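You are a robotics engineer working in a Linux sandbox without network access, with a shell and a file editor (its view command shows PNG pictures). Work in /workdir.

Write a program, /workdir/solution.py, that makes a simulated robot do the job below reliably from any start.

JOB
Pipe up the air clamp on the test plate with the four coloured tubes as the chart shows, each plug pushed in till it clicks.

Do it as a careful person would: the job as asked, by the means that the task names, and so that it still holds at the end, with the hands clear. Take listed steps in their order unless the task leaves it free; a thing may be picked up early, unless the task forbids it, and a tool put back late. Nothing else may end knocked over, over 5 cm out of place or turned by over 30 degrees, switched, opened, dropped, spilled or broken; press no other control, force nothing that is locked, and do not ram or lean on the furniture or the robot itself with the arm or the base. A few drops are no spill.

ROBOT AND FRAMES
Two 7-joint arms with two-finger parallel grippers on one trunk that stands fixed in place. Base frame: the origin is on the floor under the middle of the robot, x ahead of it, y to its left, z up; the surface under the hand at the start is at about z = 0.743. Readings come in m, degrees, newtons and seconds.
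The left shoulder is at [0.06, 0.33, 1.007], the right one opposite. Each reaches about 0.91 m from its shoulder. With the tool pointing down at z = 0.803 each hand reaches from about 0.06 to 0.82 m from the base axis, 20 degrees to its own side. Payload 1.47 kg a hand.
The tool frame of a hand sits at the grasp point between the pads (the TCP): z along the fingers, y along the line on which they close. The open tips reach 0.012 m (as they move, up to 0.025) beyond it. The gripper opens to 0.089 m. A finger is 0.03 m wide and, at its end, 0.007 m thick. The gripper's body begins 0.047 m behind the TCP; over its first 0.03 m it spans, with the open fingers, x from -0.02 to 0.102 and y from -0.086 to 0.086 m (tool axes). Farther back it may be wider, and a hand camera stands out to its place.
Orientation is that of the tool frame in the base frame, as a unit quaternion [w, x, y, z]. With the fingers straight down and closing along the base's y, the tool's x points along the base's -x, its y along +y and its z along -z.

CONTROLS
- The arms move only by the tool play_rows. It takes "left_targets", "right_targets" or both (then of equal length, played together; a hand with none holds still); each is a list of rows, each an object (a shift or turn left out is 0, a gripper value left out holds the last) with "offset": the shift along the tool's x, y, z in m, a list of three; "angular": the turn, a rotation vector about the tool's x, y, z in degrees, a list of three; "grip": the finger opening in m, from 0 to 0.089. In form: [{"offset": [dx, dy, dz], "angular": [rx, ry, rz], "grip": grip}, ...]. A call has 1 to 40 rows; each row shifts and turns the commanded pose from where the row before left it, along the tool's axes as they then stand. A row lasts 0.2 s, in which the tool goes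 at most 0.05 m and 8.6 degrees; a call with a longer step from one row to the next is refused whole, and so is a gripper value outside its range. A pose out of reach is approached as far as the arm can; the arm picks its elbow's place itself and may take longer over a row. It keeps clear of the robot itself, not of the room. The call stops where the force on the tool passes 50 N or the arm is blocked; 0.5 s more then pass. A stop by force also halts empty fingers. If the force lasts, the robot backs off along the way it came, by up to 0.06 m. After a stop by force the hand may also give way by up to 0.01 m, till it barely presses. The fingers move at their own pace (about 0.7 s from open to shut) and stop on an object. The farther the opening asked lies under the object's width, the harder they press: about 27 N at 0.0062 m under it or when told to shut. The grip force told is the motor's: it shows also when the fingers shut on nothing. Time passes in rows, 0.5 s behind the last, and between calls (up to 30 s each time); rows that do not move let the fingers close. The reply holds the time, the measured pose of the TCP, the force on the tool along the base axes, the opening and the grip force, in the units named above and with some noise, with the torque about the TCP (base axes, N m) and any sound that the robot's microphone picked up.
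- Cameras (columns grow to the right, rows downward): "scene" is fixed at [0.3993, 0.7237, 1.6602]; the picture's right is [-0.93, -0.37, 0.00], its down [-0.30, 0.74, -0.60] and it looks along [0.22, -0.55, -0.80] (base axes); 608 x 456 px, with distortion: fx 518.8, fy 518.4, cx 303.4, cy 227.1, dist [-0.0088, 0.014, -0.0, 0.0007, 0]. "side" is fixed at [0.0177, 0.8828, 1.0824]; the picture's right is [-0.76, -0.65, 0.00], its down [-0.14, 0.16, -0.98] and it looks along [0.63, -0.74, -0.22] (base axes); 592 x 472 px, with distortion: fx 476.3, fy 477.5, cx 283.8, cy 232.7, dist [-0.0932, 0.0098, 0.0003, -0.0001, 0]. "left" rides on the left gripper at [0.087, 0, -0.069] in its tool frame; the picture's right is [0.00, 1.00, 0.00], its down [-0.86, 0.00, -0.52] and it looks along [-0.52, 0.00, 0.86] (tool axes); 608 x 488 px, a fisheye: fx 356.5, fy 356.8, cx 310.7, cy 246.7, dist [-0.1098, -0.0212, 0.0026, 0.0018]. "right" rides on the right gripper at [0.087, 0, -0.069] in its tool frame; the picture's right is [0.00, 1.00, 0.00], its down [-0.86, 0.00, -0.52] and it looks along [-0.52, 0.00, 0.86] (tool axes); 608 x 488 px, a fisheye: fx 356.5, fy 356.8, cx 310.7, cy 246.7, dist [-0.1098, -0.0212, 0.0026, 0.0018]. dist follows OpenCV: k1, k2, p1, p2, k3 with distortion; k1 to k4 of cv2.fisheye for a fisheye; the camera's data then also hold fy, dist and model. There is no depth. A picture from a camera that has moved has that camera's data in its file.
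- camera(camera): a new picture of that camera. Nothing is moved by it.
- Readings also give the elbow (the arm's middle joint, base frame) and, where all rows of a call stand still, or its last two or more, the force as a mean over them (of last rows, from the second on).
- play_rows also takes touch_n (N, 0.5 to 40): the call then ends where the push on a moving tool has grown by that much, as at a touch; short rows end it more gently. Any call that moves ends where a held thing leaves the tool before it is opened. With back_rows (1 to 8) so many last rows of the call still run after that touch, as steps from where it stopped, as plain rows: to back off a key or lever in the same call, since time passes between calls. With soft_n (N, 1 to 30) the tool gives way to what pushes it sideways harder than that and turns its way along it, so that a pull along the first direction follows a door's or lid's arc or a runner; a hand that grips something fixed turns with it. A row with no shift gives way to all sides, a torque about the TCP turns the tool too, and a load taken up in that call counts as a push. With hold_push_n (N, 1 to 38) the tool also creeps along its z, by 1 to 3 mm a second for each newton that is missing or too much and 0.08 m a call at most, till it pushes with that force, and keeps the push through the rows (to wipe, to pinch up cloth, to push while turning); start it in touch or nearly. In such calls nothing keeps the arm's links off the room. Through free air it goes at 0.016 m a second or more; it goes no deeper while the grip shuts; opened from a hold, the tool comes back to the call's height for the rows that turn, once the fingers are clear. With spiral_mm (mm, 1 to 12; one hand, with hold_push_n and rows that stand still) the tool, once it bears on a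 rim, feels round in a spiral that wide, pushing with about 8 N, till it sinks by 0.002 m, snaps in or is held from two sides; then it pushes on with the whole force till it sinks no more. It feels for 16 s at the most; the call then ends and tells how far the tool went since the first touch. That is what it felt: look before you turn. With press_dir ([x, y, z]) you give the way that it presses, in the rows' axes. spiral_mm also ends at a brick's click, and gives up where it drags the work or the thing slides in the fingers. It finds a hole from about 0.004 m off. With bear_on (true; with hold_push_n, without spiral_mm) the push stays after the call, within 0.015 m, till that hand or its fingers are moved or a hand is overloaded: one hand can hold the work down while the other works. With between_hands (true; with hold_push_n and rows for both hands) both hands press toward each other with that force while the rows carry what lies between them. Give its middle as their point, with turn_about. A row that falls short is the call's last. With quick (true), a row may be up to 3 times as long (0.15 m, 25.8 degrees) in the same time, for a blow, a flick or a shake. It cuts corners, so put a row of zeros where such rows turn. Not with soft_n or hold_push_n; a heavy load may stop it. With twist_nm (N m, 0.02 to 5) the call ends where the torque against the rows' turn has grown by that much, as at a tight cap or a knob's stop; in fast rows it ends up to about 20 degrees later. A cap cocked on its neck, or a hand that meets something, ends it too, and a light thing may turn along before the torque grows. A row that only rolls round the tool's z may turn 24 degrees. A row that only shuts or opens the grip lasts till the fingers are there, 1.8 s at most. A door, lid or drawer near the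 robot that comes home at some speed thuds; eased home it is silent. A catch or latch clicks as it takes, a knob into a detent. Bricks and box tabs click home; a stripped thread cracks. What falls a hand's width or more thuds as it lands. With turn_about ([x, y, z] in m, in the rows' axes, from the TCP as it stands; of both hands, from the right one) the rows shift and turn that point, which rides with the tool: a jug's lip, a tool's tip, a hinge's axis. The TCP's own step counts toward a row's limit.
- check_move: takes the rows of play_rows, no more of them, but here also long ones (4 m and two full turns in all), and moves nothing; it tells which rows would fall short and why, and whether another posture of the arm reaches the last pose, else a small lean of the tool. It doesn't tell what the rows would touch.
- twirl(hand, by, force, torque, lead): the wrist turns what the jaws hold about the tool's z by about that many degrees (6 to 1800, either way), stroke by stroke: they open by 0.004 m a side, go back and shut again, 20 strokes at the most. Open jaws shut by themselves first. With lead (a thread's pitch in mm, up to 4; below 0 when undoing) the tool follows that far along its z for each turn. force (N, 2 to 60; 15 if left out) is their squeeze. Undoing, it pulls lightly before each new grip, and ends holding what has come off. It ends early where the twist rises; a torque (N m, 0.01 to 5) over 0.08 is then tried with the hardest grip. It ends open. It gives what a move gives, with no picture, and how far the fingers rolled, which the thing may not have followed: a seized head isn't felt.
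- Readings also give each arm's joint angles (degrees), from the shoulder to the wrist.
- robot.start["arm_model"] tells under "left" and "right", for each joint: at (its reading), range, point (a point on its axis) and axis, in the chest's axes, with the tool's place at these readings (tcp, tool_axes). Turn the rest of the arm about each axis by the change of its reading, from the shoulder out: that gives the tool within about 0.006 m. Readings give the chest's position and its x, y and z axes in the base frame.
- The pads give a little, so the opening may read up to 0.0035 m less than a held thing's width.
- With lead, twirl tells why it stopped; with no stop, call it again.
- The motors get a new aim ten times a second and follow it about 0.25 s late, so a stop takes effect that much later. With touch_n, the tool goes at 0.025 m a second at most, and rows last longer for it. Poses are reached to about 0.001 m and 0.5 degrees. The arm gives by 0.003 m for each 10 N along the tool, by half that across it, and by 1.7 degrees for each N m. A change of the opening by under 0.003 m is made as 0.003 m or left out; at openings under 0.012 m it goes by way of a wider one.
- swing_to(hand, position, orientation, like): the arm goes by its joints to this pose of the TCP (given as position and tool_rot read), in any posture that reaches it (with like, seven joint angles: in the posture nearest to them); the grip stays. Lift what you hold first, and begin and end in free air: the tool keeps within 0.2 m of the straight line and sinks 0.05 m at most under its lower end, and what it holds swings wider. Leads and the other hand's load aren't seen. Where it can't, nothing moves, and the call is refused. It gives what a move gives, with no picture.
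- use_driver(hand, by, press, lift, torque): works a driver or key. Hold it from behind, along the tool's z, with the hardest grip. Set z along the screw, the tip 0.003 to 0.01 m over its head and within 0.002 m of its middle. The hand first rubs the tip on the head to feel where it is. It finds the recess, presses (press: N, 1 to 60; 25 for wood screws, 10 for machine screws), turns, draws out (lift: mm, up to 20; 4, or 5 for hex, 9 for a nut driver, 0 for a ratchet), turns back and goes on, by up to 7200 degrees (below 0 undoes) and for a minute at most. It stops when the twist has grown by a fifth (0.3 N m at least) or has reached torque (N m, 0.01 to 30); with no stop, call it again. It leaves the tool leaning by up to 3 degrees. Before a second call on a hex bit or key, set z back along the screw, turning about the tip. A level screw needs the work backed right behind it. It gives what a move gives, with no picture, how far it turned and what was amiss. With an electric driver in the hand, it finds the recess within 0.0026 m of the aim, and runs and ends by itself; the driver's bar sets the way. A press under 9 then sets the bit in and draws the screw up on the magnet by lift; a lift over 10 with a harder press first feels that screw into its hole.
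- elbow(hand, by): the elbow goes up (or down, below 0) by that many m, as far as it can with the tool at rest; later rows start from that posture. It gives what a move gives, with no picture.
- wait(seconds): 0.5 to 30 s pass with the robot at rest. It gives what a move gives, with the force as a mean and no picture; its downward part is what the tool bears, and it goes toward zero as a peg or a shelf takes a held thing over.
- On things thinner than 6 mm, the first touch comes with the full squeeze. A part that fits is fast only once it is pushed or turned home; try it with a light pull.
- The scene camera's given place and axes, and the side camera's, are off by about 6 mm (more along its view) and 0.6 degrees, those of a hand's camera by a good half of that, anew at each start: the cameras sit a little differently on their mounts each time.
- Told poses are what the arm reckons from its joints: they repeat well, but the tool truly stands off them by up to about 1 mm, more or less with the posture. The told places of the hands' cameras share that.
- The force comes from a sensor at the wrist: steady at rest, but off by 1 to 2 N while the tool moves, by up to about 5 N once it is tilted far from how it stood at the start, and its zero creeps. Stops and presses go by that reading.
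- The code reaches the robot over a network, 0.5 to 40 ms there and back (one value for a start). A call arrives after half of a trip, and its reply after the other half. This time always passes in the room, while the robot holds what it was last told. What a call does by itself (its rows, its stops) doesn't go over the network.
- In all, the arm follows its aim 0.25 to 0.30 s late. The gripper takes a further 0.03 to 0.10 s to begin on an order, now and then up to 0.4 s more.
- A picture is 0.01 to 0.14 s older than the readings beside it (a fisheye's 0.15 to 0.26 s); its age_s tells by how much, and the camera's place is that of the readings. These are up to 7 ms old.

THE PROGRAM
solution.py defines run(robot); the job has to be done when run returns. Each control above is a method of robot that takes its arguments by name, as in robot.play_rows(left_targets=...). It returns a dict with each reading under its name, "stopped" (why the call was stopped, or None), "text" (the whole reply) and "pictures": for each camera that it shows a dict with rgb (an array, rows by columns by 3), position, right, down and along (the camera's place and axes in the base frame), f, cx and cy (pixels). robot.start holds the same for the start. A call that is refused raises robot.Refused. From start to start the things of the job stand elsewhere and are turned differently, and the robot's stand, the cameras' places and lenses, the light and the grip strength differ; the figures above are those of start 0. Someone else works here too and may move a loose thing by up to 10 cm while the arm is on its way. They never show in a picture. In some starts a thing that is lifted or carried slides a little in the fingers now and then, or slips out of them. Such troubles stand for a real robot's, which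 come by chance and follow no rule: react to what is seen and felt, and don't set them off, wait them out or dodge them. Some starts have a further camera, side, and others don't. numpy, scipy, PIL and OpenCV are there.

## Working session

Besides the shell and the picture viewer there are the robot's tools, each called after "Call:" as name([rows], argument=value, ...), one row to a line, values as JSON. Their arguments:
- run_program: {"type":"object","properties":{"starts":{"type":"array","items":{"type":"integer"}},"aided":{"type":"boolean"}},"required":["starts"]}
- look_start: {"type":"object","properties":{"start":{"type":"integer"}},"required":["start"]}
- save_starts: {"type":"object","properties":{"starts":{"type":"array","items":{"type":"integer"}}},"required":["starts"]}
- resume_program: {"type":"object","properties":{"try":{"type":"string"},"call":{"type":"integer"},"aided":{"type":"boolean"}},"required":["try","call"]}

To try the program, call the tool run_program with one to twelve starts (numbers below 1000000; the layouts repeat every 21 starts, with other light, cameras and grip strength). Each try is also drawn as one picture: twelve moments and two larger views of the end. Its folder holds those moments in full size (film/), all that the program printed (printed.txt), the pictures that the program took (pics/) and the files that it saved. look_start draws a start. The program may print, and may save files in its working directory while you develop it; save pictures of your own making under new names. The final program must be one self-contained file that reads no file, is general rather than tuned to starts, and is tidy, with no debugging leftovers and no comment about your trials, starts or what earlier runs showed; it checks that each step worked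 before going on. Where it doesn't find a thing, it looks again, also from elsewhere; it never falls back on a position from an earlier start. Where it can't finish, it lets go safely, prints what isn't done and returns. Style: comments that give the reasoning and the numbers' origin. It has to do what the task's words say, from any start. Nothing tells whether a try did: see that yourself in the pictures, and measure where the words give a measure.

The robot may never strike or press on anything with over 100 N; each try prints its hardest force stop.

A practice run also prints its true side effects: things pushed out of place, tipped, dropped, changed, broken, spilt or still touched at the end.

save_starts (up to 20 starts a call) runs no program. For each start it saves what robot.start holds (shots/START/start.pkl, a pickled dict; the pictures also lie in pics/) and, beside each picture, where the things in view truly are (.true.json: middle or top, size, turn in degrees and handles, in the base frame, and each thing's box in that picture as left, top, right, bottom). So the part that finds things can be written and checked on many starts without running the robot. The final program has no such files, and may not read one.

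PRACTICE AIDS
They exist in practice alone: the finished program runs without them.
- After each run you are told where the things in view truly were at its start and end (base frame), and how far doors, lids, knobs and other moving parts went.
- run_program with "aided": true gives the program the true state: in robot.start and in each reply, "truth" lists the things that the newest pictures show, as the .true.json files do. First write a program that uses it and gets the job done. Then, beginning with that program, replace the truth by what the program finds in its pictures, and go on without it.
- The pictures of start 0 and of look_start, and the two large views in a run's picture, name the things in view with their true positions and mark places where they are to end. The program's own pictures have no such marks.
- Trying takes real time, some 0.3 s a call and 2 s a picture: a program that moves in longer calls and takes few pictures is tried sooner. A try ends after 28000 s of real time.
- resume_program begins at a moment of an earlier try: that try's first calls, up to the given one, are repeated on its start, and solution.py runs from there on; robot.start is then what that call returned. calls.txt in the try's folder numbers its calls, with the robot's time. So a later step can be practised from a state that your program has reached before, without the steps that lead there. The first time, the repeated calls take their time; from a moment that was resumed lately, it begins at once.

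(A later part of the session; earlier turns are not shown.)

```bash
cd /workdir; wc -l src/*.py; cat dev/build.sh; cat dev/e11.py; cat src/p1_head.py
```

```text
   59 src/p1_head.py
  134 src/p2_geom.py
  119 src/p3_ports.py
  224 src/p4_plugs.py
  166 src/p5_paths.py
  123 src/p6_rig.py
  104 src/p7_survey.py
  533 src/p8_job.py
 1462 total
#!/bin/bash
cd /workdir
if [ "$1" = final ]; then cat src/p*.py > solution.py; else cat src/p*.py dev/hook.py $1 > solution.py; fi
python3 -m py_compile solution.py && wc -l solution.py


# ---- drop stress test
_N={}
_carry=Job.carry_out; _go=Rig.go; _ARM=[None]
def _carry2(self,step,guarded):
    rng=np.random.default_rng(int(self.rig.now['t']*1000))
    name=step.hold.colour; kind='shift' if not step.port else 'second' if name in self.raised() else 'first'
    n=_N.get((name,kind),0)
    want={'first':2 if name=='red' else 1,'second':1 if name=='red' else rng.random()<0.3,'shift':name not in self.raised() and rng.random()<0.5}[kind]
    _ARM[0]=(name,kind,1.0 if (name,kind,n)==('red','first',0) else rng.uniform(0.15,1.0)) if n<want else None
    try: _carry(self,step,guarded)
    finally: _ARM[0]=None
def _go2(self,paths,**o):
    if _ARM[0] and o.get('turn')==7.0:
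        name,kind,f=_ARM[0]; _ARM[0]=None; _N[name,kind]=_N.get((name,kind),0)+1
        (hand,path),=paths.items(); rows=rows_along([self.at(hand),*path],0.03,7.0); rows=rows[:max(1,int(f*len(rows)))]
        rows[-1]['grip']=0.022
        for k in range(0,len(rows),40):
            r=self.call('play_rows',**{hand+'_targets':rows[k:k+40]})
            if r['stopped']: break
        print('DROP',name,kind,round(f,2),self.at(hand).round(2))
        self.grip(hand,0.0) if False else None
        raise Trouble('dropped')
    return _go(self,paths,**o)
Job.carry_out=_carry2; Rig.go=_go2
def run(robot):
    import traceback,builtins
    try: _run(robot)
    except Exception:
        print(traceback.format_exc())
    builtins.print(''.join(l for l in open('dbg.txt') if l.startswith(('done','not done','stopped','Trace','pressing')))[-600:])
"""Pipe up the air clamp: four tubes, eight push-in plugs."""
import contextlib
import itertools

import cv2
import numpy as np
from scipy.optimize import least_squares
from scipy.spatial.transform import Rotation

HANDS = ("left", "right")
SIDE = {"left": 1.0, "right": -1.0}
UP = np.array([0.0, 0.0, 1.0])

# ---------------------------------------------------------------- the work
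# All sizes are in metres, measured in calibrated hand-camera pictures.  The plate's frame has its
# origin in port A; u points into the ports, v to the left along their row, and w up.
CHART = {"yellow": ("M", "G"), "blue": ("OUT", "P"), "red": ("A", "NOSE"), "green": ("B", "REAR")}
PORT_V = {"M": 0.340, "G": 0.225, "OUT": 0.175, "P": 0.050, "A": 0.0, "B": -0.050,
          "REAR": -0.161, "NOSE": -0.319}
PORT_Z = 0.790          # first guess of the ports' height; the survey measures it
PLATE_W = -0.0440       # the plate's top
TABLE_W = -0.0500       # the bench under the 6 mm plate
PLATE = (-0.210, 0.090, -0.500, 0.500, TABLE_W, PLATE_W)      # boxes: from and to in u, v and w
RIM = (*PLATE[:4], -0.090, PLATE_W - 0.003)                   # what fingers must miss when they go lower
BENCH = (-0.310, 0.450, -0.650, 0.650, -0.090, TABLE_W)
FIXTURES = np.array([
    (0.000, 0.042, 0.319, 0.361, PLATE_W, 0.032),       # gauge block
    (0.004, 0.034, 0.306, 0.374, 0.032, 0.104),         # its dial
    (0.000, 0.060, 0.153, 0.247, PLATE_W, 0.032),       # regulator
    (0.006, 0.054, 0.177, 0.223, 0.032, 0.078),         # its knob
    (0.060, 0.125, 0.190, 0.210, PLATE_W, 0.012),       # its supply pipe
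    (0.000, 0.040, -0.072, 0.072, PLATE_W, 0.032),      # valve
    (0.002, 0.038, -0.062, 0.062, 0.032, 0.062),        # its solenoid and silencers
    (0.000, 0.062, -0.338, -0.142, PLATE_W, 0.036),     # clamp cylinder
    (-0.002, 0.064, -0.384, -0.338, -0.034, 0.034),     # its rod and pad
    (0.120, 0.400, -0.360, 0.360, TABLE_W, 0.080),      # wherever the leaning chart may stand
    (0.160, 0.400, -0.360, 0.360, 0.080, 0.225)])

# A plug's parts as rings: distance along its axis from its middle, and radius.
TUBE_R, PLUG_R, COLLAR_FACE, TIP = 0.003, 0.0065, 0.009, 0.021
STUB = ((-0.031, TUBE_R), (-0.020, TUBE_R))                           # the tube's end and the sleeve
SLEEVE = ((-0.020, 0.005), (-0.0185, 0.0062), (0.002, 0.0062))        # have the tube's colour,
COLLAR = ((0.002, 0.0056), (COLLAR_FACE, 0.0056))                     # collar and stem are brass
STEM = ((COLLAR_FACE, 0.0026), (0.0195, 0.0026), (TIP, 0.0015))
SPAN = {"yellow": 0.315, "blue": 0.323, "red": 0.465, "green": 0.315}  # plug to plug, lying straight

# ---------------------------------------------------------------- the hands
STIFF_ALONG, STIFF_ACROSS = 2400.0, 4000.0      # N/m at a port, along the push and across it (measured)
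OPEN = 0.026            # jaws 6.5 mm wider than a plug on each side
FINGERTIP = 0.025       # how far the fingers reach past the TCP at that opening
GRIPPER = np.array([                                    # boxes in the tool's x, y and z, jaws at OPEN
    (-0.016, 0.016, 0.013, 0.020, 0.012, FINGERTIP), (-0.016, 0.016, -0.020, -0.013, 0.012, FINGERTIP),
    (-0.016, 0.016, 0.013, 0.028, -0.020, 0.012), (-0.016, 0.016, -0.028, -0.013, -0.020, 0.012),
    (-0.019, 0.019, 0.013, 0.040, -0.030, -0.008), (-0.019, 0.019, -0.040, -0.013, -0.030, -0.008),
    (-0.019, 0.019, 0.020, 0.066, -0.060, -0.024), (-0.019, 0.019, -0.066, -0.020, -0.060, -0.024),
    (-0.024, 0.037, -0.052, 0.052, -0.155, -0.046),     # body
    (-0.058, -0.030, -0.018, 0.018, -0.127, -0.085),    # block on its front
    (0.037, 0.112, -0.020, 0.020, -0.125, -0.064),      # camera
    (-0.045, 0.045, -0.045, 0.045, -0.270, -0.155)])    # wrist
```

```bash
cd /workdir; cat src/p2_geom.py src/p3_ports.py
```

```text
# ---------------------------------------------------------------- geometry
def unit(v):
    return v / np.linalg.norm(v, axis=-1, keepdims=True)


def wrap(degrees):
    return (degrees + 180.0) % 360.0 - 180.0


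def heading(yaw, pitch=0.0):
    a, b = np.radians([yaw, pitch])
    return np.array([np.cos(a) * np.cos(b), np.sin(a) * np.cos(b), np.sin(b)])


def bearing(v):
    return np.degrees(np.arctan2(v[1], v[0]))


def pose(point, yaw, tilt=0.0, roll=0.0):
    """A hand's pose: TCP, then yaw (the way the tool's -x points, which is the way the camera looks
    and a held plug points), tilt (fingers forward) and roll, in degrees.  Yaw is not wrapped."""
    return np.array([*point, yaw, tilt, roll], float)


def axes(at):
    """The tool's axes, as columns, for one pose or for an array of poses."""
    turn = Rotation.from_euler("ZYX", at[..., 3:] * [1.0, -1.0, 1.0], degrees=True)
    return turn.as_matrix() * [-1.0, 1.0, -1.0]


def moved(at, by):
    return pose(at[:3] + by, *at[3:])


def skin(box, step=0.008):
    """Points on the faces of a box."""
    ticks = [np.linspace(a, b, int((b - a) / step) + 2) for a, b in np.reshape(box, (3, 2))]
    points = np.stack(np.meshgrid(*ticks), -1).reshape(-1, 3)
    return points[((points == box[0::2]) | (points == box[1::2])).any(1)]


def box_distance(points, boxes):
    """How far each point is from the nearest box; below 0 inside one."""
    boxes = np.reshape(boxes, (-1, 6))
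    out = np.maximum(boxes[:, 0::2] - points[..., None, :], points[..., None, :] - boxes[:, 1::2])
    return (np.linalg.norm(np.maximum(out, 0.0), axis=-1) + np.minimum(out.max(-1), 0.0)).min(-1)


GRIPPER_SKIN = [skin(box) for box in GRIPPER]


class Plate:
    """Where the test plate lies: port A and the heading into the ports."""

    def __init__(self, origin, yaw):
        self.origin, self.yaw = np.array(origin, float), float(yaw)
        self.axes = np.array([heading(yaw), heading(yaw + 90.0), UP])

    def to_base(self, uvw):
        return self.origin + np.asarray(uvw, float) @ self.axes

    def to_plate(self, xyz):
        return (np.asarray(xyz, float) - self.origin) @ self.axes.T

    def port(self, name):
        return self.to_base([0.0, PORT_V[name], 0.0])

    def floor(self, xyz):
        """The height of what lies under a point: the plate or the bench."""
        u, v, _ = np.moveaxis(self.to_plate(xyz), -1, 0)
        on_plate = (u > PLATE[0]) & (u < PLATE[1]) & (np.abs(v) < PLATE[3])
        return self.origin[2] + np.where(on_plate, PLATE_W, TABLE_W)

    def clearance(self, at, boxes=FIXTURES, opening=OPEN):
        """How near the hand comes to the boxes at this pose."""
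        fingers = np.vstack(GRIPPER_SKIN[:8])
        fingers[:, 1] += np.sign(fingers[:, 1]) * (opening - OPEN) / 2.0
        return box_distance(self.to_plate(at[:3] + np.vstack([fingers, *GRIPPER_SKIN[8:]]) @ axes(at).T), boxes).min()


def camera_seat(picture, at):
    """The place and axes of a hand's camera in the tool frame, as a picture's data give them."""
    told = Rotation.from_matrix(np.array([picture["right"], picture["down"], picture["along"]]).T)
    return (picture["position"] - at[:3]) @ axes(at), axes(at).T @ told.as_matrix()


class View:
    """One picture of a hand's fisheye, with the hand's pose at that moment."""

    def __init__(self, hand, picture, at, opening, seat, mount):
        self.hand, self.at, self.opening, self.rgb = hand, at, opening, picture["rgb"]
        self.focal = np.array([picture["f"], picture["fy"]])
        self.centre = np.array([picture["cx"], picture["cy"]])
        self.dist = np.array(picture["dist"], float)
        # The camera is placed from the hand's reading and its seat on the hand, so that what it
        # shows agrees with where the fingers go.
        self.told_place, self.told_axes = at[:3] + axes(at) @ seat[0], axes(at) @ seat[1]
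        self.set_mount(mount)

    def set_mount(self, mount):
        """Allow for how the camera really sits: off its seat by a shift and a turn in its own axes."""
        self.place = self.told_place + self.told_axes @ mount[:3]
        self.axes = self.told_axes @ Rotation.from_rotvec(mount[3:]).as_matrix()

    def project(self, points):
        q = (np.asarray(points) - self.place) @ self.axes
        r = np.hypot(q[..., 0], q[..., 1]) + 1e-12
        angle = np.minimum(np.arctan2(r, q[..., 2]), 1.3)   # the lens model folds back farther out
        bent = angle * (1.0 + angle ** 2 * np.polyval(self.dist[::-1], angle ** 2))
        return q[..., :2] * (bent / r)[..., None] * self.focal + self.centre

    def rays(self, pixels):
        xy = (np.asarray(pixels, float) - self.centre) / self.focal
        bent = np.linalg.norm(xy, axis=-1) + 1e-12
        angle = bent.copy()
        for _ in range(8):
            angle = np.minimum(bent / (1.0 + angle ** 2 * np.polyval(self.dist[::-1], angle ** 2)), 1.3)
        q = np.concatenate([xy * (np.sin(angle) / bent)[..., None], np.cos(angle)[..., None]], -1)
        return q @ self.axes.T

    def on_plane(self, pixels, point, normal):
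        d = self.rays(pixels)
        return self.place + d * (((point - self.place) @ normal) / (d @ normal))[..., None]

    def flatten(self, image, corner, across, down, shape):
        """The picture as it would look painted on a plane: one pixel per step across and down."""
        coarse = 8      # the lens bends so slowly that every eighth point is enough to compute
        rows, cols = [(np.arange(n // coarse + 3) - 0.5) * coarse - 0.5 for n in shape]
        grid = self.project(corner + rows[:, None, None] * down + cols[:, None] * across)
        grid = cv2.resize(grid.astype(np.float32), None, fx=coarse, fy=coarse)
        grid = grid[coarse:coarse + shape[0], coarse:coarse + shape[1]]
        return cv2.remap(image, grid, None, cv2.INTER_LINEAR)


# ---------------------------------------------------------------- finding the ports
def brassiness(view):
    """Yellow against blue, as a ratio, so that shade and exposure drop out."""
    rgb = view.rgb.astype(np.float32)
    return np.log((rgb[..., 0] + rgb[..., 1] + 16.0) / (2.0 * rgb[..., 2] + 16.0))


def ring_match(view, middle, yaw, half_width, half_height, step):
    """How well a port's brass ring (a hexagon of 16.4 mm round one of 10 mm) matches at each point
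    of an upright patch.  Gives the scores and a function from their indices to points."""
    k = int(0.011 / step)
    y, z = np.abs(np.mgrid[-k:k + 1, -k:k + 1][::-1]) * step
    size = np.maximum(z, 0.5 * z + 0.866 * y)
    pixel = np.linalg.norm(middle - view.place) / view.focal[0]
    ring = cv2.GaussianBlur(((size > 0.005) & (size < 0.0082)).astype(np.float32), (0, 0),
                            np.clip(pixel, 0.0005, 0.0012) / step)
    across, down = heading(yaw - 90.0) * step, -UP * step
    cols, rows = int(half_width / step), int(half_height / step)
    patch = view.flatten(brassiness(view), middle - (cols + k) * across - (rows + k) * down,
                         across, down, (2 * (rows + k) + 1, 2 * (cols + k) + 1))
    score = cv2.matchTemplate(patch, ring, cv2.TM_CCOEFF_NORMED)
    # Brass stands out from steel or paint by about 1 in this measure: ignore fainter patterns.
    contrast = cv2.matchTemplate(patch, ring, cv2.TM_CCOEFF) / (ring.var() * ring.size)
    score[contrast < 0.2] = 0.0
    return score, lambda i, j: middle + np.multiply.outer(j - cols, across) + np.multiply.outer(i - rows, down)


def peak(score):
    """The highest score and its row and column, to a fraction; the score is 0 if it lies on the border."""
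    i, j = np.unravel_index(score.argmax(), score.shape)
    if not (0 < i < score.shape[0] - 1 and 0 < j < score.shape[1] - 1):
        return 0.0, i, j
    di, dj = [0.5 * (a - c) / (a - 2.0 * b + c) for a, b, c in (score[i - 1:i + 2, j], score[i, j - 1:j + 2])]
    return score[i, j], i + di, j + dj


def see_port(view, point, yaw, within):
    """The pixel of the empty port that lies within some distance of the point, or None."""
    score, place = ring_match(view, point, yaw, within, within, 0.00025)
    best, i, j = peak(score)
    return view.project(place(i, j)) if best > 0.82 else None


def see_fingertip(view, side):
    """Find a black fingertip on the plane of its face that is turned to the camera.  Gives the score,
    the corner between its pad's face and its end, and that corner's pixel."""
    step, x, y, z = 0.00025, *axes(view.at).T
    corner = view.at[:3] + 0.015 * x + side * view.opening / 2.0 * y + 0.0235 * z
    along, out = np.mgrid[-28:29, -14:43] * step
    finger = ((out > 0.002) & (out < 0.007) & (along < 0.0)) | ((out > 0.0) & (out < 0.004) & (along < -0.0025))
    pattern = cv2.GaussianBlur(1.0 - finger.astype(np.float32), (0, 0), 1.5)
    across, down, slack = side * y * step, z * step, 72        # it may be 18 mm off on this slanting plane
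    patch = view.flatten(np.log(view.rgb.astype(np.float32).sum(2) + 60.0), corner - (14 + slack) * across
                         - (28 + slack) * down, across, down, (57 + 2 * slack, 57 + 2 * slack))
    best, i, j = peak(cv2.matchTemplate(patch, pattern, cv2.TM_CCOEFF_NORMED))
    return best, corner, view.project(corner + (j - slack) * across + (i - slack) * down)


def find_plate(views):
    """Look for brass rings on upright planes across the bench, then for the ports' spacing in them."""
    spots = []
    for view, x in itertools.product(views, np.arange(0.52, 0.90, 0.03)):
        score, place = ring_match(view, np.array([x, view.place[1], PORT_Z]), 0.0, 0.35, 0.022, 0.001)
        i, j = np.nonzero((score > 0.7) & (score == cv2.dilate(score, np.ones((15, 15), np.uint8))))
        points = view.on_plane(view.project(place(i, j)), UP * PORT_Z, UP)
        spots += zip(score[i, j], points)
    rings, weights = [], []
    for score, point in sorted(spots, key=lambda spot: -spot[0]):
        if len(rings) < 30 and all(np.linalg.norm(point - other) > 0.015 for other in rings):
            rings.append(point)
            weights.append(score)
    best, plate = 3.6, None     # five of the eight ports at least
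    for a, b in itertools.permutations(rings, 2):
        yaw = wrap(bearing(a - b) - 90.0)
        for va, vb in itertools.combinations(PORT_V.values(), 2):
            if abs(yaw) < 35.0 and va - vb > 0.1 and abs(np.linalg.norm(a - b) - (va - vb)) < 0.012:
                guess = Plate((a + b - heading(yaw + 90.0) * (va + vb)) / 2.0, yaw)
                gaps = np.linalg.norm([rings - guess.port(name) for name in PORT_V], axis=2)
                fit = (np.array(weights) * np.maximum(1.0 - (gaps / 0.02) ** 2, 0.0)).max(1).sum()
                if fit > best:
                    best, plate = fit, guess
    return plate


def adjust(views, plate, mounts, within):
    """Fit the plate's pose and both cameras' mounts to all sightings of ports in the views, and to the
    clearest sighting of each fingertip, which ties a camera to its hand just where the plugs are held."""
    ports, fingertips = [], []
    for view in views:
        pixels = {name: see_port(view, plate.port(name), plate.yaw, within) for name in PORT_V}
        names = [name for name in PORT_V if pixels[name] is not None]
        if names:
            ports.append((view, names, np.array([pixels[name] for name in names])))
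    for hand, side in itertools.product(HANDS, (1.0, -1.0)):
        score, corner, pixel, view = max(((*see_fingertip(view, side), view) for view in views if view.hand == hand),
                                         key=lambda sighting: sighting[0])
        if score > 0.85:
            fingertips.append((view, corner, pixel))

    def unpack(x):
        fitted = dict(zip(HANDS, x[4:].reshape(2, 6)))
        for view in views:
            view.set_mount(fitted[view.hand])
        return Plate(x[:3], np.degrees(x[3])), fitted

    def misfit(x):
        # Each error is divided by its likely size: half a pixel for a port, less for a fingertip, which
        # no error of the arm enters; for a mount some 3 mm (more along the view) and 0.35 degrees.
        fitted = unpack(x)[0]
        errors = [(view.project([fitted.port(name) for name in names]) - pixels).ravel() / 0.5 for view, names, pixels in ports]
        errors += [(view.project(corner) - pixel) / 0.15 for view, corner, pixel in fingertips]
        return np.concatenate(errors + [x[4:] / np.tile([0.003, 0.003, 0.005, 0.006, 0.006, 0.006], 2)])

    start = np.r_[plate.origin, np.radians(plate.yaw), mounts["left"], mounts["right"]]
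    fit = least_squares(misfit, start, x_scale=1e-3, loss="soft_l1", f_scale=2.0)
    counts = {hand: sum(len(names) for view, names, _ in ports if view.hand == hand) for hand in HANDS}
    return (*unpack(fit.x), counts)
```

```bash
cd /workdir; cat src/p4_plugs.py src/p5_paths.py
```

```text
# ---------------------------------------------------------------- finding tubes and plugs
BRASS = 0.55            # brass glints and mirrors, so it reads only this much in the yellow map


def sample(image, pixels):
    """The image's values at an array of pixels; 0 outside it."""
    flat = np.reshape(pixels, (-1, pixels.shape[-2], 2)).astype(np.float32)
    values = [cv2.remap(image, flat[k:k + 30000], None, cv2.INTER_LINEAR) for k in range(0, len(flat), 30000)]
    return np.concatenate(values).reshape(pixels.shape[:-1] + image.shape[2:])


def colour_cast(views, plate):
    """The colour in which a camera shows the plate's grey mat."""
    mat = plate.to_base(skin(np.array([-0.19, -0.02, -0.48, 0.48, PLATE_W, PLATE_W]), 0.01))
    rgb = np.vstack([sample(view.rgb, view.project(mat)) for view in views]).astype(float)
    rgb = rgb[(rgb.min(1) > 50) & (rgb.max(1) < 250)]
    return np.median(rgb / rgb.mean(1, keepdims=True), 0)


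def read_colours(view, plate, cast):
    """Give the view a map from 0 to 1 for each tube's colour, and maps of what hides the bench."""
    r, g, b = np.moveaxis(view.rgb.astype(np.float32) / cast.astype(np.float32), -1, 0)
    total = r + g + b + 12.0        # damps the grain in the dark
    x, y = (r - g) / total, (r + g - 2.0 * b) / total
    # In (x, y) red lies at (.50, .54), yellow and brass at (.11, .67), green at (-.31, .16) and blue
    # at (-.14, -.67); the bench's wood at (.10, .27) and the plate's green strip at (-.07, 0).
    off_yellow = np.maximum(x - 0.165 * y, 0.0) + np.maximum(-x - 0.05, 0.0)
    maps = {"red": (x - 0.25 * np.abs(y) - 0.06) / 0.24, "green": (0.25 * np.minimum(y, 0.0) - x - 0.07) / 0.17,
            "blue": (-y - 0.10) / 0.45, "yellow": (y - 1.5 * off_yellow - 0.22) / 0.34}
    view.colour = {name: np.clip(values, 0.0, 1.0) for name, values in maps.items()}

    def not_behind(bodies):
        mask = np.ones(r.shape, np.float32)
        for points in bodies:
            points = points[unit(points - view.place) @ view.axes[:, 2] > 0.3]
            if len(points) > 2:
                cv2.fillConvexPoly(mask, cv2.convexHull(view.project(points).round().astype(np.int32)), 0.0)
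        return mask

    in_lens = (cv2.blur(view.rgb.max(2), (5, 5)) > 8).astype(np.float32)
    view.past_hand = in_lens * not_behind(view.at[:3] + part @ axes(view.at).T for part in GRIPPER_SKIN[:9])
    view.open = view.past_hand * not_behind(plate.to_base(skin(box, 0.02)) for box in FIXTURES[:9])


class Hold:
    """A place to take a tube by: a plug's middle and the way it points, or a spot on the tube."""

    def __init__(self, colour, point, yaw, pitch=0.0, is_plug=True, quality=0.0):
        self.colour, self.point, self.yaw, self.pitch = colour, np.array(point, float), yaw, pitch
        self.is_plug, self.quality = is_plug, quality
        self.axis = heading(yaw, pitch)

    def __repr__(self):
        return f"{self.colour} {'plug' if self.is_plug else 'tube'} at {self.point.round(3)}"


def outline_distance(view, pixels, point, axis, part):
    """How many pixels each of the pixels lies outside the outline of a part of a plug."""
    side = unit(np.cross(axis, view.place - point))
    angles = np.arange(12)[:, None] * np.pi / 6.0
    rim = np.cos(angles) * side + np.sin(angles) * np.cross(axis, side)
    corners = view.project(point + np.vstack([along * axis + radius * rim for along, radius in part]))
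    hull = corners[cv2.convexHull(corners.astype(np.float32), returnPoints=False)[:, 0]]
    edges = np.roll(hull, -1, 0) - hull
    normals = unit(edges[:, ::-1] * [1.0, -1.0] + 1e-9)
    return (pixels @ normals.T - (hull * normals).sum(1)).max(1)


def fit_plug(views, guess, prior, mask="open"):
    """Move a model of the plug until its outline matches the colours in the views.  prior gives further
    misfits of (point, yaw, pitch).  The result's quality is the share of the sleeve that is explained."""
    def regions(plug, margin):
        found = []
        for view in views:
            ends = view.project(plug.point + np.outer([STUB[0][0], 0.0, TIP], plug.axis))
            scale = view.focal[0] / np.linalg.norm(plug.point - view.place)     # pixels a metre
            low, high = ends.min(0) - 0.016 * scale, ends.max(0) + 0.016 * scale
            stride = max(1, int(scale * 0.0009))
            pixels = np.mgrid[int(low[0]):int(high[0]):stride, int(low[1]):int(high[1]):stride].reshape(2, -1).T
            near = outline_distance(view, pixels, plug.point, plug.axis, ((STUB[0][0], PLUG_R), (TIP, PLUG_R)))
            back = unit(ends[0] - ends[1])
            pixels = pixels[(near < margin * scale) & ((pixels - ends[0]) @ back < -0.002 * scale)]
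            if len(pixels):
                pixels = pixels[sample(getattr(view, mask), pixels) > 0.5]
            if len(pixels) > 20:
                seen = [sample(view.colour[name], pixels) for name in (plug.colour, "yellow")]
                found.append((view, pixels, seen, scale))
        return found

    def drawn(view, pixels, x, soft):
        axis = heading(x[3], x[4])
        stub, sleeve, collar, stem = [1.0 / (1.0 + np.exp(np.clip(
            outline_distance(view, pixels, x[:3], axis, part) / soft, -30, 30))) for part in (STUB, SLEEVE, COLLAR, STEM)]
        colour, brass = np.maximum(stub, sleeve), np.maximum(collar, stem)
        if (view.place - x[:3]) @ axis < 0.0:     # seen from behind, the sleeve hides the collar
            return colour, np.maximum(brass - colour, 0.0)
        return np.maximum(colour - brass, 0.0), brass

    def misfits(x, found, blur):
        errors = []
        for view, pixels, (own, yellow), scale in found:
            colour, brass = drawn(view, pixels, x, 0.5 + blur * scale)
            error = [own - colour - BRASS * brass] if guess.colour == "yellow" else [own - colour, yellow - BRASS * brass]
            errors.append(np.concatenate(error) * 25.0 / np.sqrt(len(pixels)))
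        return np.concatenate(errors + [prior(x[:3], x[3], x[4])])

    plug, x = guess, np.r_[guess.point, guess.yaw, guess.pitch]
    for margin, blur in ((0.007, 0.0008), (0.003, 0.0)):
        found = regions(plug, margin)
        if len(found) < len(views):
            return Hold(guess.colour, guess.point, guess.yaw, guess.pitch)
        steps = np.array([0.001, 0.001, 0.001, 2.0, 2.0])
        x = x + steps * least_squares(lambda d: misfits(x + steps * d, found, blur), np.zeros(5),
                                      ftol=1e-3, max_nfev=15).x
        plug = Hold(guess.colour, x[:3], x[3], x[4])
    overlaps = []
    for view, pixels, (own, _), scale in found:
        colour, brass = drawn(view, pixels, x, 0.5)
        colour = colour + BRASS * brass * (guess.colour == "yellow")
        overlaps.append(np.minimum(own, colour).sum() / (np.maximum(own, colour).sum() + 1e-6))
    plug.quality = min(overlaps)
    return plug


# Where (along, across, in mm from its middle) a lying plug shows its own colour or not, and how much
# each group of points counts: sleeve, tube, beside the sleeve, beside the tube, ahead of the tip.
PLUG_PATTERN = [([(s, t) for s in (-16, -11, -6, -1) for t in (-4, 4)], 1.0),
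                ([(s, 0) for s in (-28, -35, -42)], 0.4),
                ([(s, t) for s in (-17, -10, -3) for t in (-11, 11)], -0.5),
                ([(s, t) for s in (-33, -40) for t in (-8, 8)], -0.5),
                ([(s, t) for s in (30, 36) for t in (-4, 0, 4)], -1.5)]
BRASS_PATTERN = [([(6, -3), (6, 3), (12, 0), (17, 0)], 0.4)]
TUBE_PATTERN = [([(s, 0) for s in range(-20, 21, 5)], 1.0),
                ([(s, t) for s in (-20, -10, 0, 10, 20) for t in (-7, 7)], -1.0)]


class Map:
    """A view's colours painted on the plane in which lying tubes have their middle."""
    STEP = 0.0015
    CORNER = np.array([-0.42, -0.60, PLATE_W + 0.005])
    SHAPE = (360, 800)      # short of the chart's coloured lines and of the bench's brown ends

    def __init__(self, view, plate):
        self.view, self.plate = view, plate
        self.colour = {name: view.flatten(values * view.open, plate.to_base(self.CORNER), plate.axes[1] * self.STEP,
                                          plate.axes[0] * self.STEP, self.SHAPE) for name, values in view.colour.items()}

    def points(self, cells):
        return self.plate.to_base(self.CORNER + np.c_[cells * self.STEP, np.zeros(len(cells))])

    def match(self, name, cells, pattern):
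        """The pattern's score at each cell, for each of 48 headings."""
        turns = np.exp(1j * np.radians(np.arange(48) * 7.5))
        score = 0.0
        for points, weight in pattern:
            z = (cells @ [1, 1j])[:, None, None] + turns[:, None] * (np.array(points) @ [1, 1j]) * 0.001 / self.STEP
            score = score + weight * sample(self.colour[name], np.stack([z.imag, z.real], -1)).mean(-1)
        return score

    def cells(self, chosen, near, within):
        cells = np.argwhere(chosen)
        if near is not None:
            cells = cells[np.linalg.norm((self.points(cells) - near)[:, :2], axis=1) < within]
        return cells

    def best(self, name, cells, score, least, apart, is_plug):
        """The best matches that lie at least some way apart."""
        holds, points, peaks = [], self.points(cells), score.max(1)
        while peaks.max() > least:
            k = peaks.argmax()
            holds.append(Hold(name, points[k], self.plate.yaw + 7.5 * score[k].argmax(), 0.0, is_plug, peaks[k]))
            peaks[np.linalg.norm(points - points[k], axis=1) < apart] = -np.inf
        return holds

    def plugs(self, name, near=None, within=0.0):
        thick = (cv2.blur(self.colour[name], (6, 6)) > 0.72).astype(np.uint8)     # a tube alone is too thin
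        cells = self.cells(cv2.dilate(thick, np.ones((9, 9), np.uint8)), near, within)
        cells = cells[cells.sum(1) % 2 == 0]
        if not len(cells):
            return []
        score = self.match(name, cells, PLUG_PATTERN) + self.match("yellow", cells, BRASS_PATTERN)
        # A plug scores 1.1 to 1.5, a bare tube end under 1; for yellow the brass points add 0.2 to both.
        return self.best(name, cells, score, 1.22 if name == "yellow" else 1.04, 0.04, True)[:3]

    def spots(self, name, near=None, within=0.0):
        """Places where the tube runs straight enough to be taken."""
        cells = self.cells(cv2.blur(self.colour[name], (3, 3)) > 0.55, near, within)
        if not len(cells):
            return []
        spots = self.best(name, cells, self.match(name, cells, TUBE_PATTERN), 0.5, 0.015, False)
        for spot in spots:
            height = self.plate.floor(spot.point) + TUBE_R
            spot.point = self.view.on_plane(self.view.project(spot.point), UP * height, UP)
        return spots


def lying_plug(view, guess, plate):
    """A plug as one view shows it, if it lies on the plate or the bench."""
    height = plate.floor(guess.point) + PLUG_R
    start = Hold(guess.colour, view.on_plane(view.project(guess.point), UP * height, UP), guess.yaw)
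    return fit_plug([view], start, lambda point, yaw, pitch: [(point[2] - height) / 0.0003, pitch / 1.0])


def held_plug(view, colour, in_hand):
    """The plug between the fingers.  One view cannot tell how far away it is: that is taken from the grasp."""
    gripped = view.at[:3] + axes(view.at) @ in_hand
    ray = unit(gripped - view.place)
    return fit_plug([view], Hold(colour, gripped, view.at[3]), lambda point, yaw, pitch: [
        (point - gripped) @ ray / 0.0005, wrap(yaw - view.at[3]) / 0.5, pitch / 20.0], "past_hand")


def crossing(views, pixels):
    """The point that lies nearest to the rays through one pixel of each view."""
    across = [np.eye(3) - np.outer(d, d) for d in (view.rays(pixel) for view, pixel in zip(views, pixels))]
    return np.linalg.solve(sum(across), sum(a @ view.place for a, view in zip(across, views)))


def plug_from(views, guesses, plate):
    """A plug as two views show it.  It may be off the bench: on a tube, or past the bench's edge."""
    point = crossing(views, [view.project(guess.point) for view, guess in zip(views, guesses)])
    start = Hold(guesses[-1].colour, point, guesses[-1].yaw)
    return fit_plug(views, start, lambda point, yaw, pitch: [pitch / 30.0])


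# ---------------------------------------------------------------- planning the hands' paths
TILT = 5.0              # with the fingers leaning forward this much, the hand's front clears the gauge
IN_HAND = np.array([-0.010, 0.0, 0.0213])   # a held plug's middle: its collar just ahead of the fingers
STAND_OFF = 0.030       # from the tip to the port, where both show between the fingers
HOVER = 0.045           # over a hold, for the last look at it
TRAVEL_Z = 0.96         # fingertips 35 mm over the tallest part, the gauge
REACH = 0.638           # upper arm and forearm are 0.649 long together
WRIST_SLACK = 20.0      # how far a swing of the elbow carries the yaw past the last joint's stops


def shoulder(hand):
    return np.array([0.06, 0.33 * SIDE[hand], 1.007])


def stretch(hand, path):
    """From the shoulder to the wrist, which lies 0.247 behind the TCP and 0.076 beside the tool's axis."""
    z = axes(path)[..., 2]
    arm = path[..., :3] - 0.247 * z - shoulder(hand)
    along = (arm * z).sum(-1)
    return np.hypot(along, np.sqrt((arm * arm).sum(-1) - along ** 2) - 0.076)


def twist(hand, path):
    """The yaw counted from the arm's own bearing.  The last joint allows 5 to 355 degrees."""
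    return path[..., 3] - bearing((path[..., :3] - shoulder(hand)).T)


def windings(hand, path):
    """The path with those whole turns added to its yaw that the wrist can follow."""
    paths = [path + [0.0, 0.0, 0.0, 360.0 * k, 0.0, 0.0] for k in range(-2, 3)]
    return [path for path in paths if np.abs(twist(hand, path) - 180.0).max() <= 180.0 + WRIST_SLACK]


def strain(hand, path):
    """0 for an easy path, about 1 near the arm's limits, and infinite past them."""
    far, turned = stretch(hand, path).max(), np.abs(twist(hand, path) - 180.0).max() - 180.0
    if far > REACH or turned > WRIST_SLACK:
        return np.inf
    return max(far - 0.61, 0.0) / 0.03 + max(turned + 5.0, 0.0) / 25.0


def eased(hand, at, margin=20.0):
    """A pose that need not be exact, drawn in and turned until it is easy for the arm."""
    at = at.copy()
    while stretch(hand, at) > 0.615 and np.linalg.norm((at[:3] - shoulder(hand))[:2]) > 0.25:
        at[:2] += 0.005 * unit((shoulder(hand) - at[:3])[:2])
    turned = twist(hand, at)
    at[3] += np.clip(turned, margin, 360.0 - margin) - turned
    return at


def holding(point, yaw, tilt=TILT, in_hand=IN_HAND):
    """The hand's pose that has a held plug's middle at the point."""
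    at = pose(point, yaw, tilt)
    return moved(at, -axes(at) @ in_hand)


def grasp_pose(hold):
    """Jaws across the plug or the tube.  A tube is taken upright, with the tips 3 mm below its middle.
    At a plug that droops over the bench's edge the fingers lean less, or their heels would stop them."""
    if hold.is_plug:
        return holding(hold.point, hold.yaw, hold.pitch + np.clip(TILT + hold.pitch / 2.0, 2.0, TILT))
    return pose(hold.point + UP * (FINGERTIP - TUBE_R), hold.yaw)


def fits(plate, at):
    """Whether the open hand can go down to this grasp: clear of the fixtures all the way, and with no
    finger on the plate's rim while the thing lies lower, on the bench."""
    return (plate.to_plate(at[:3])[0] < 0.03 and plate.clearance(at, RIM) > 0.0015
            and all(plate.clearance(moved(at, UP * up)) > 0.004 for up in (0.0, 0.03, 0.06, 0.10, 0.14)))


def rake_path(plate, hold, side, to):
    """For what lies too near the fixtures or the rim to be gripped: the shut fingers come down behind
    it, side on and leaning away, and draw it out till they are at u = to.  None where they do not fit."""
    slant = abs(np.tan(np.radians(hold.yaw - plate.yaw - 90.0)))
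    # The fingers are 14 mm by 30 mm; 6 mm are left between them and the thing.
    behind = hold.point + (0.013 + (PLUG_R if hold.is_plug else TUBE_R) + 0.015 * slant) * plate.axes[0]
    down = pose([*behind[:2], plate.origin[2] + PLATE_W + 0.003], plate.yaw + 90.0 * side, 0.0, -25.0 * side)
    down = moved(down, -FINGERTIP * axes(down)[:, 2])
    if any(plate.clearance(moved(down, UP * up), opening=0.0) < 0.005 for up in (0.0, 0.03, 0.06, 0.10, 0.14)):
        return None
    return np.array([down, moved(down, (to - plate.to_plate(behind)[0]) * plate.axes[0])])


def before_port(plate, port, gap):
    """Where a plug's middle is when its tip is a gap before the port."""
    return plate.port(port) - (gap + TIP) * plate.axes[0]


def tail_end(plate, colour, port, angle):
    """The free plug of a tube that is plugged in at one end and trails towards the robot, at an angle
    to the left.  The more it curves, the nearer its end stays."""
    reach = (SPAN[colour] - 0.012) * (1.0 - 0.1 * np.radians(angle) ** 2)
    point = before_port(plate, port, -0.012) + reach * heading(plate.yaw + 180.0 - angle)
    point[2] = plate.floor(point) + PLUG_R
    return Hold(colour, point, plate.yaw + 180.0 - 1.2 * angle)


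def tail_angles(colour):
    """Angles at which a trailing tube's free plug rests on the bare bench between the plate's rim and
    the bench's edge, where no other tube lies, and the shortfall in that."""
    plate = Plate(np.zeros(3), 0.0)
    best = min(range(90), key=lambda angle: abs(tail_end(plate, colour, "A", angle).point[0] + 0.273))
    options = [(best, 0.0)] + [(best / 2.0, 0.3)] * (SPAN[colour] < 0.35)
    return [(side * angle, cost) for angle, cost in options for side in (1.0, -1.0)]


def first_path(plate, hand, grasp, end, colour, port, angle):
    """Lift the tube by one plug until it hangs free, turn it, lay its tail down at the angle and come to
    the end pose.  Gives the path, and a cost for how far the arm falls short of laying the tail so."""
    # The tail lands just past the rim: beyond the other tubes, and so far from the bench's edge that
    # the tube stays on the bench if it slips out of the fingers.
    _, v, w = plate.to_plate(tail_end(plate, colour, port, angle).point)
    landing = plate.to_base([PLATE[0] - 0.025, v, w])
    # From a level plug the tube hangs down to 0.055 less than its span and 0.145 behind the hand.
    height, yaw = plate.origin[2] + PLATE_W + SPAN[colour] - 0.02, end[3] - angle
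    for _ in range(2):      # the wrist may not turn that far
        wanted = holding([*(landing + 0.13 * heading(yaw))[:2], height], yaw, 20.0)
        top = eased(hand, wanted, -8.0)
        yaw = top[3]
    # While it turns, the tube's middle stays over the plate: clear of the fixtures and of the edge.
    turning = []
    for t in np.linspace(0.0, 1.0, int(abs(top[3] - grasp[3]) / 25.0) + 3)[:-1]:
        at = grasp + t * (top - grasp)
        u = -0.14 + 0.06 * np.cos(np.radians(at[3] - plate.yaw))
        at[:3] += (u - plate.to_plate(at[:3])[0]) * plate.axes[0]
        turning.append(eased(hand, pose([*at[:2], top[2]], at[3], TILT), -8.0))
    # The tail's end stays where it lands if the hand comes down on a circle about it.
    laying = []
    for t in np.linspace(0.0, 1.0, 7)[1:-1]:
        at = top + t * (end - top)
        at[3] = end[3] - (1.0 - t ** 3) * angle
        radius = (1.0 - t) * np.linalg.norm(top[:3] - landing) + t * np.linalg.norm(end[:3] - landing)
        at[:3] = landing + radius * unit(at[:3] - landing)
        at[:3] -= max(plate.to_plate(at[:3] - end[:3] + plate.origin)[0] + 0.04 * (1.0 - t), 0.0) * plate.axes[0]
        laying.append(pose(at[:3], eased(hand, at, -8.0)[3], at[4]))
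    short = np.linalg.norm(top[:3] - wanted[:3])
    cost = short / 0.03 + ((end[3] - angle - yaw) / 50.0) ** 2 if short < 0.07 else np.inf
    return np.array([grasp, moved(grasp, UP * 0.04), *turning, top, *laying, end]), cost


def second_path(plate, plug, first, second):
    """Bend a tube that is plugged in at one end into a U: the free plug goes round the first one on a
    shrinking radius, so the tube never pulls at it.  The path begins with the grasp."""
    pivot = before_port(plate, first, 0.009)      # where the tube leaves the first plug
    side = np.sign(PORT_V[second] - PORT_V[first])

    def polar(point, axis):
        arm = point + SLEEVE[0][0] * axis - pivot
        return np.array([np.linalg.norm(arm[:2]), wrap(plate.yaw + 180.0 - bearing(arm)), arm[2]])

    a, b = polar(plug.point, plug.axis), polar(before_port(plate, second, STAND_OFF), plate.axes[0])
    likely = plate.yaw + 180.0 - 1.5 * a[1]
    yaws = likely + wrap(plug.yaw - likely), plate.yaw + 180.0 - 180.0 * side
    path = [pose(grasp_pose(plug)[:3], yaws[0], grasp_pose(plug)[4])]
    for t in np.linspace(0.0, 1.0, 11):
        yaw = yaws[0] + t * (yaws[1] - yaws[0])
        slack = 0.012 * (1.0 - t)
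        radius = a[0] + (b[0] - a[0]) * (1.0 - (1.0 - t) ** 1.3) - slack
        point = pivot + radius * heading(plate.yaw + 180.0 - a[1] - t * (b[1] - a[1]))
        point += UP * 0.035 * (1.0 - t ** 4)      # over the loops that are there already
        path.append(holding(point - SLEEVE[0][0] * heading(yaw), yaw))
```

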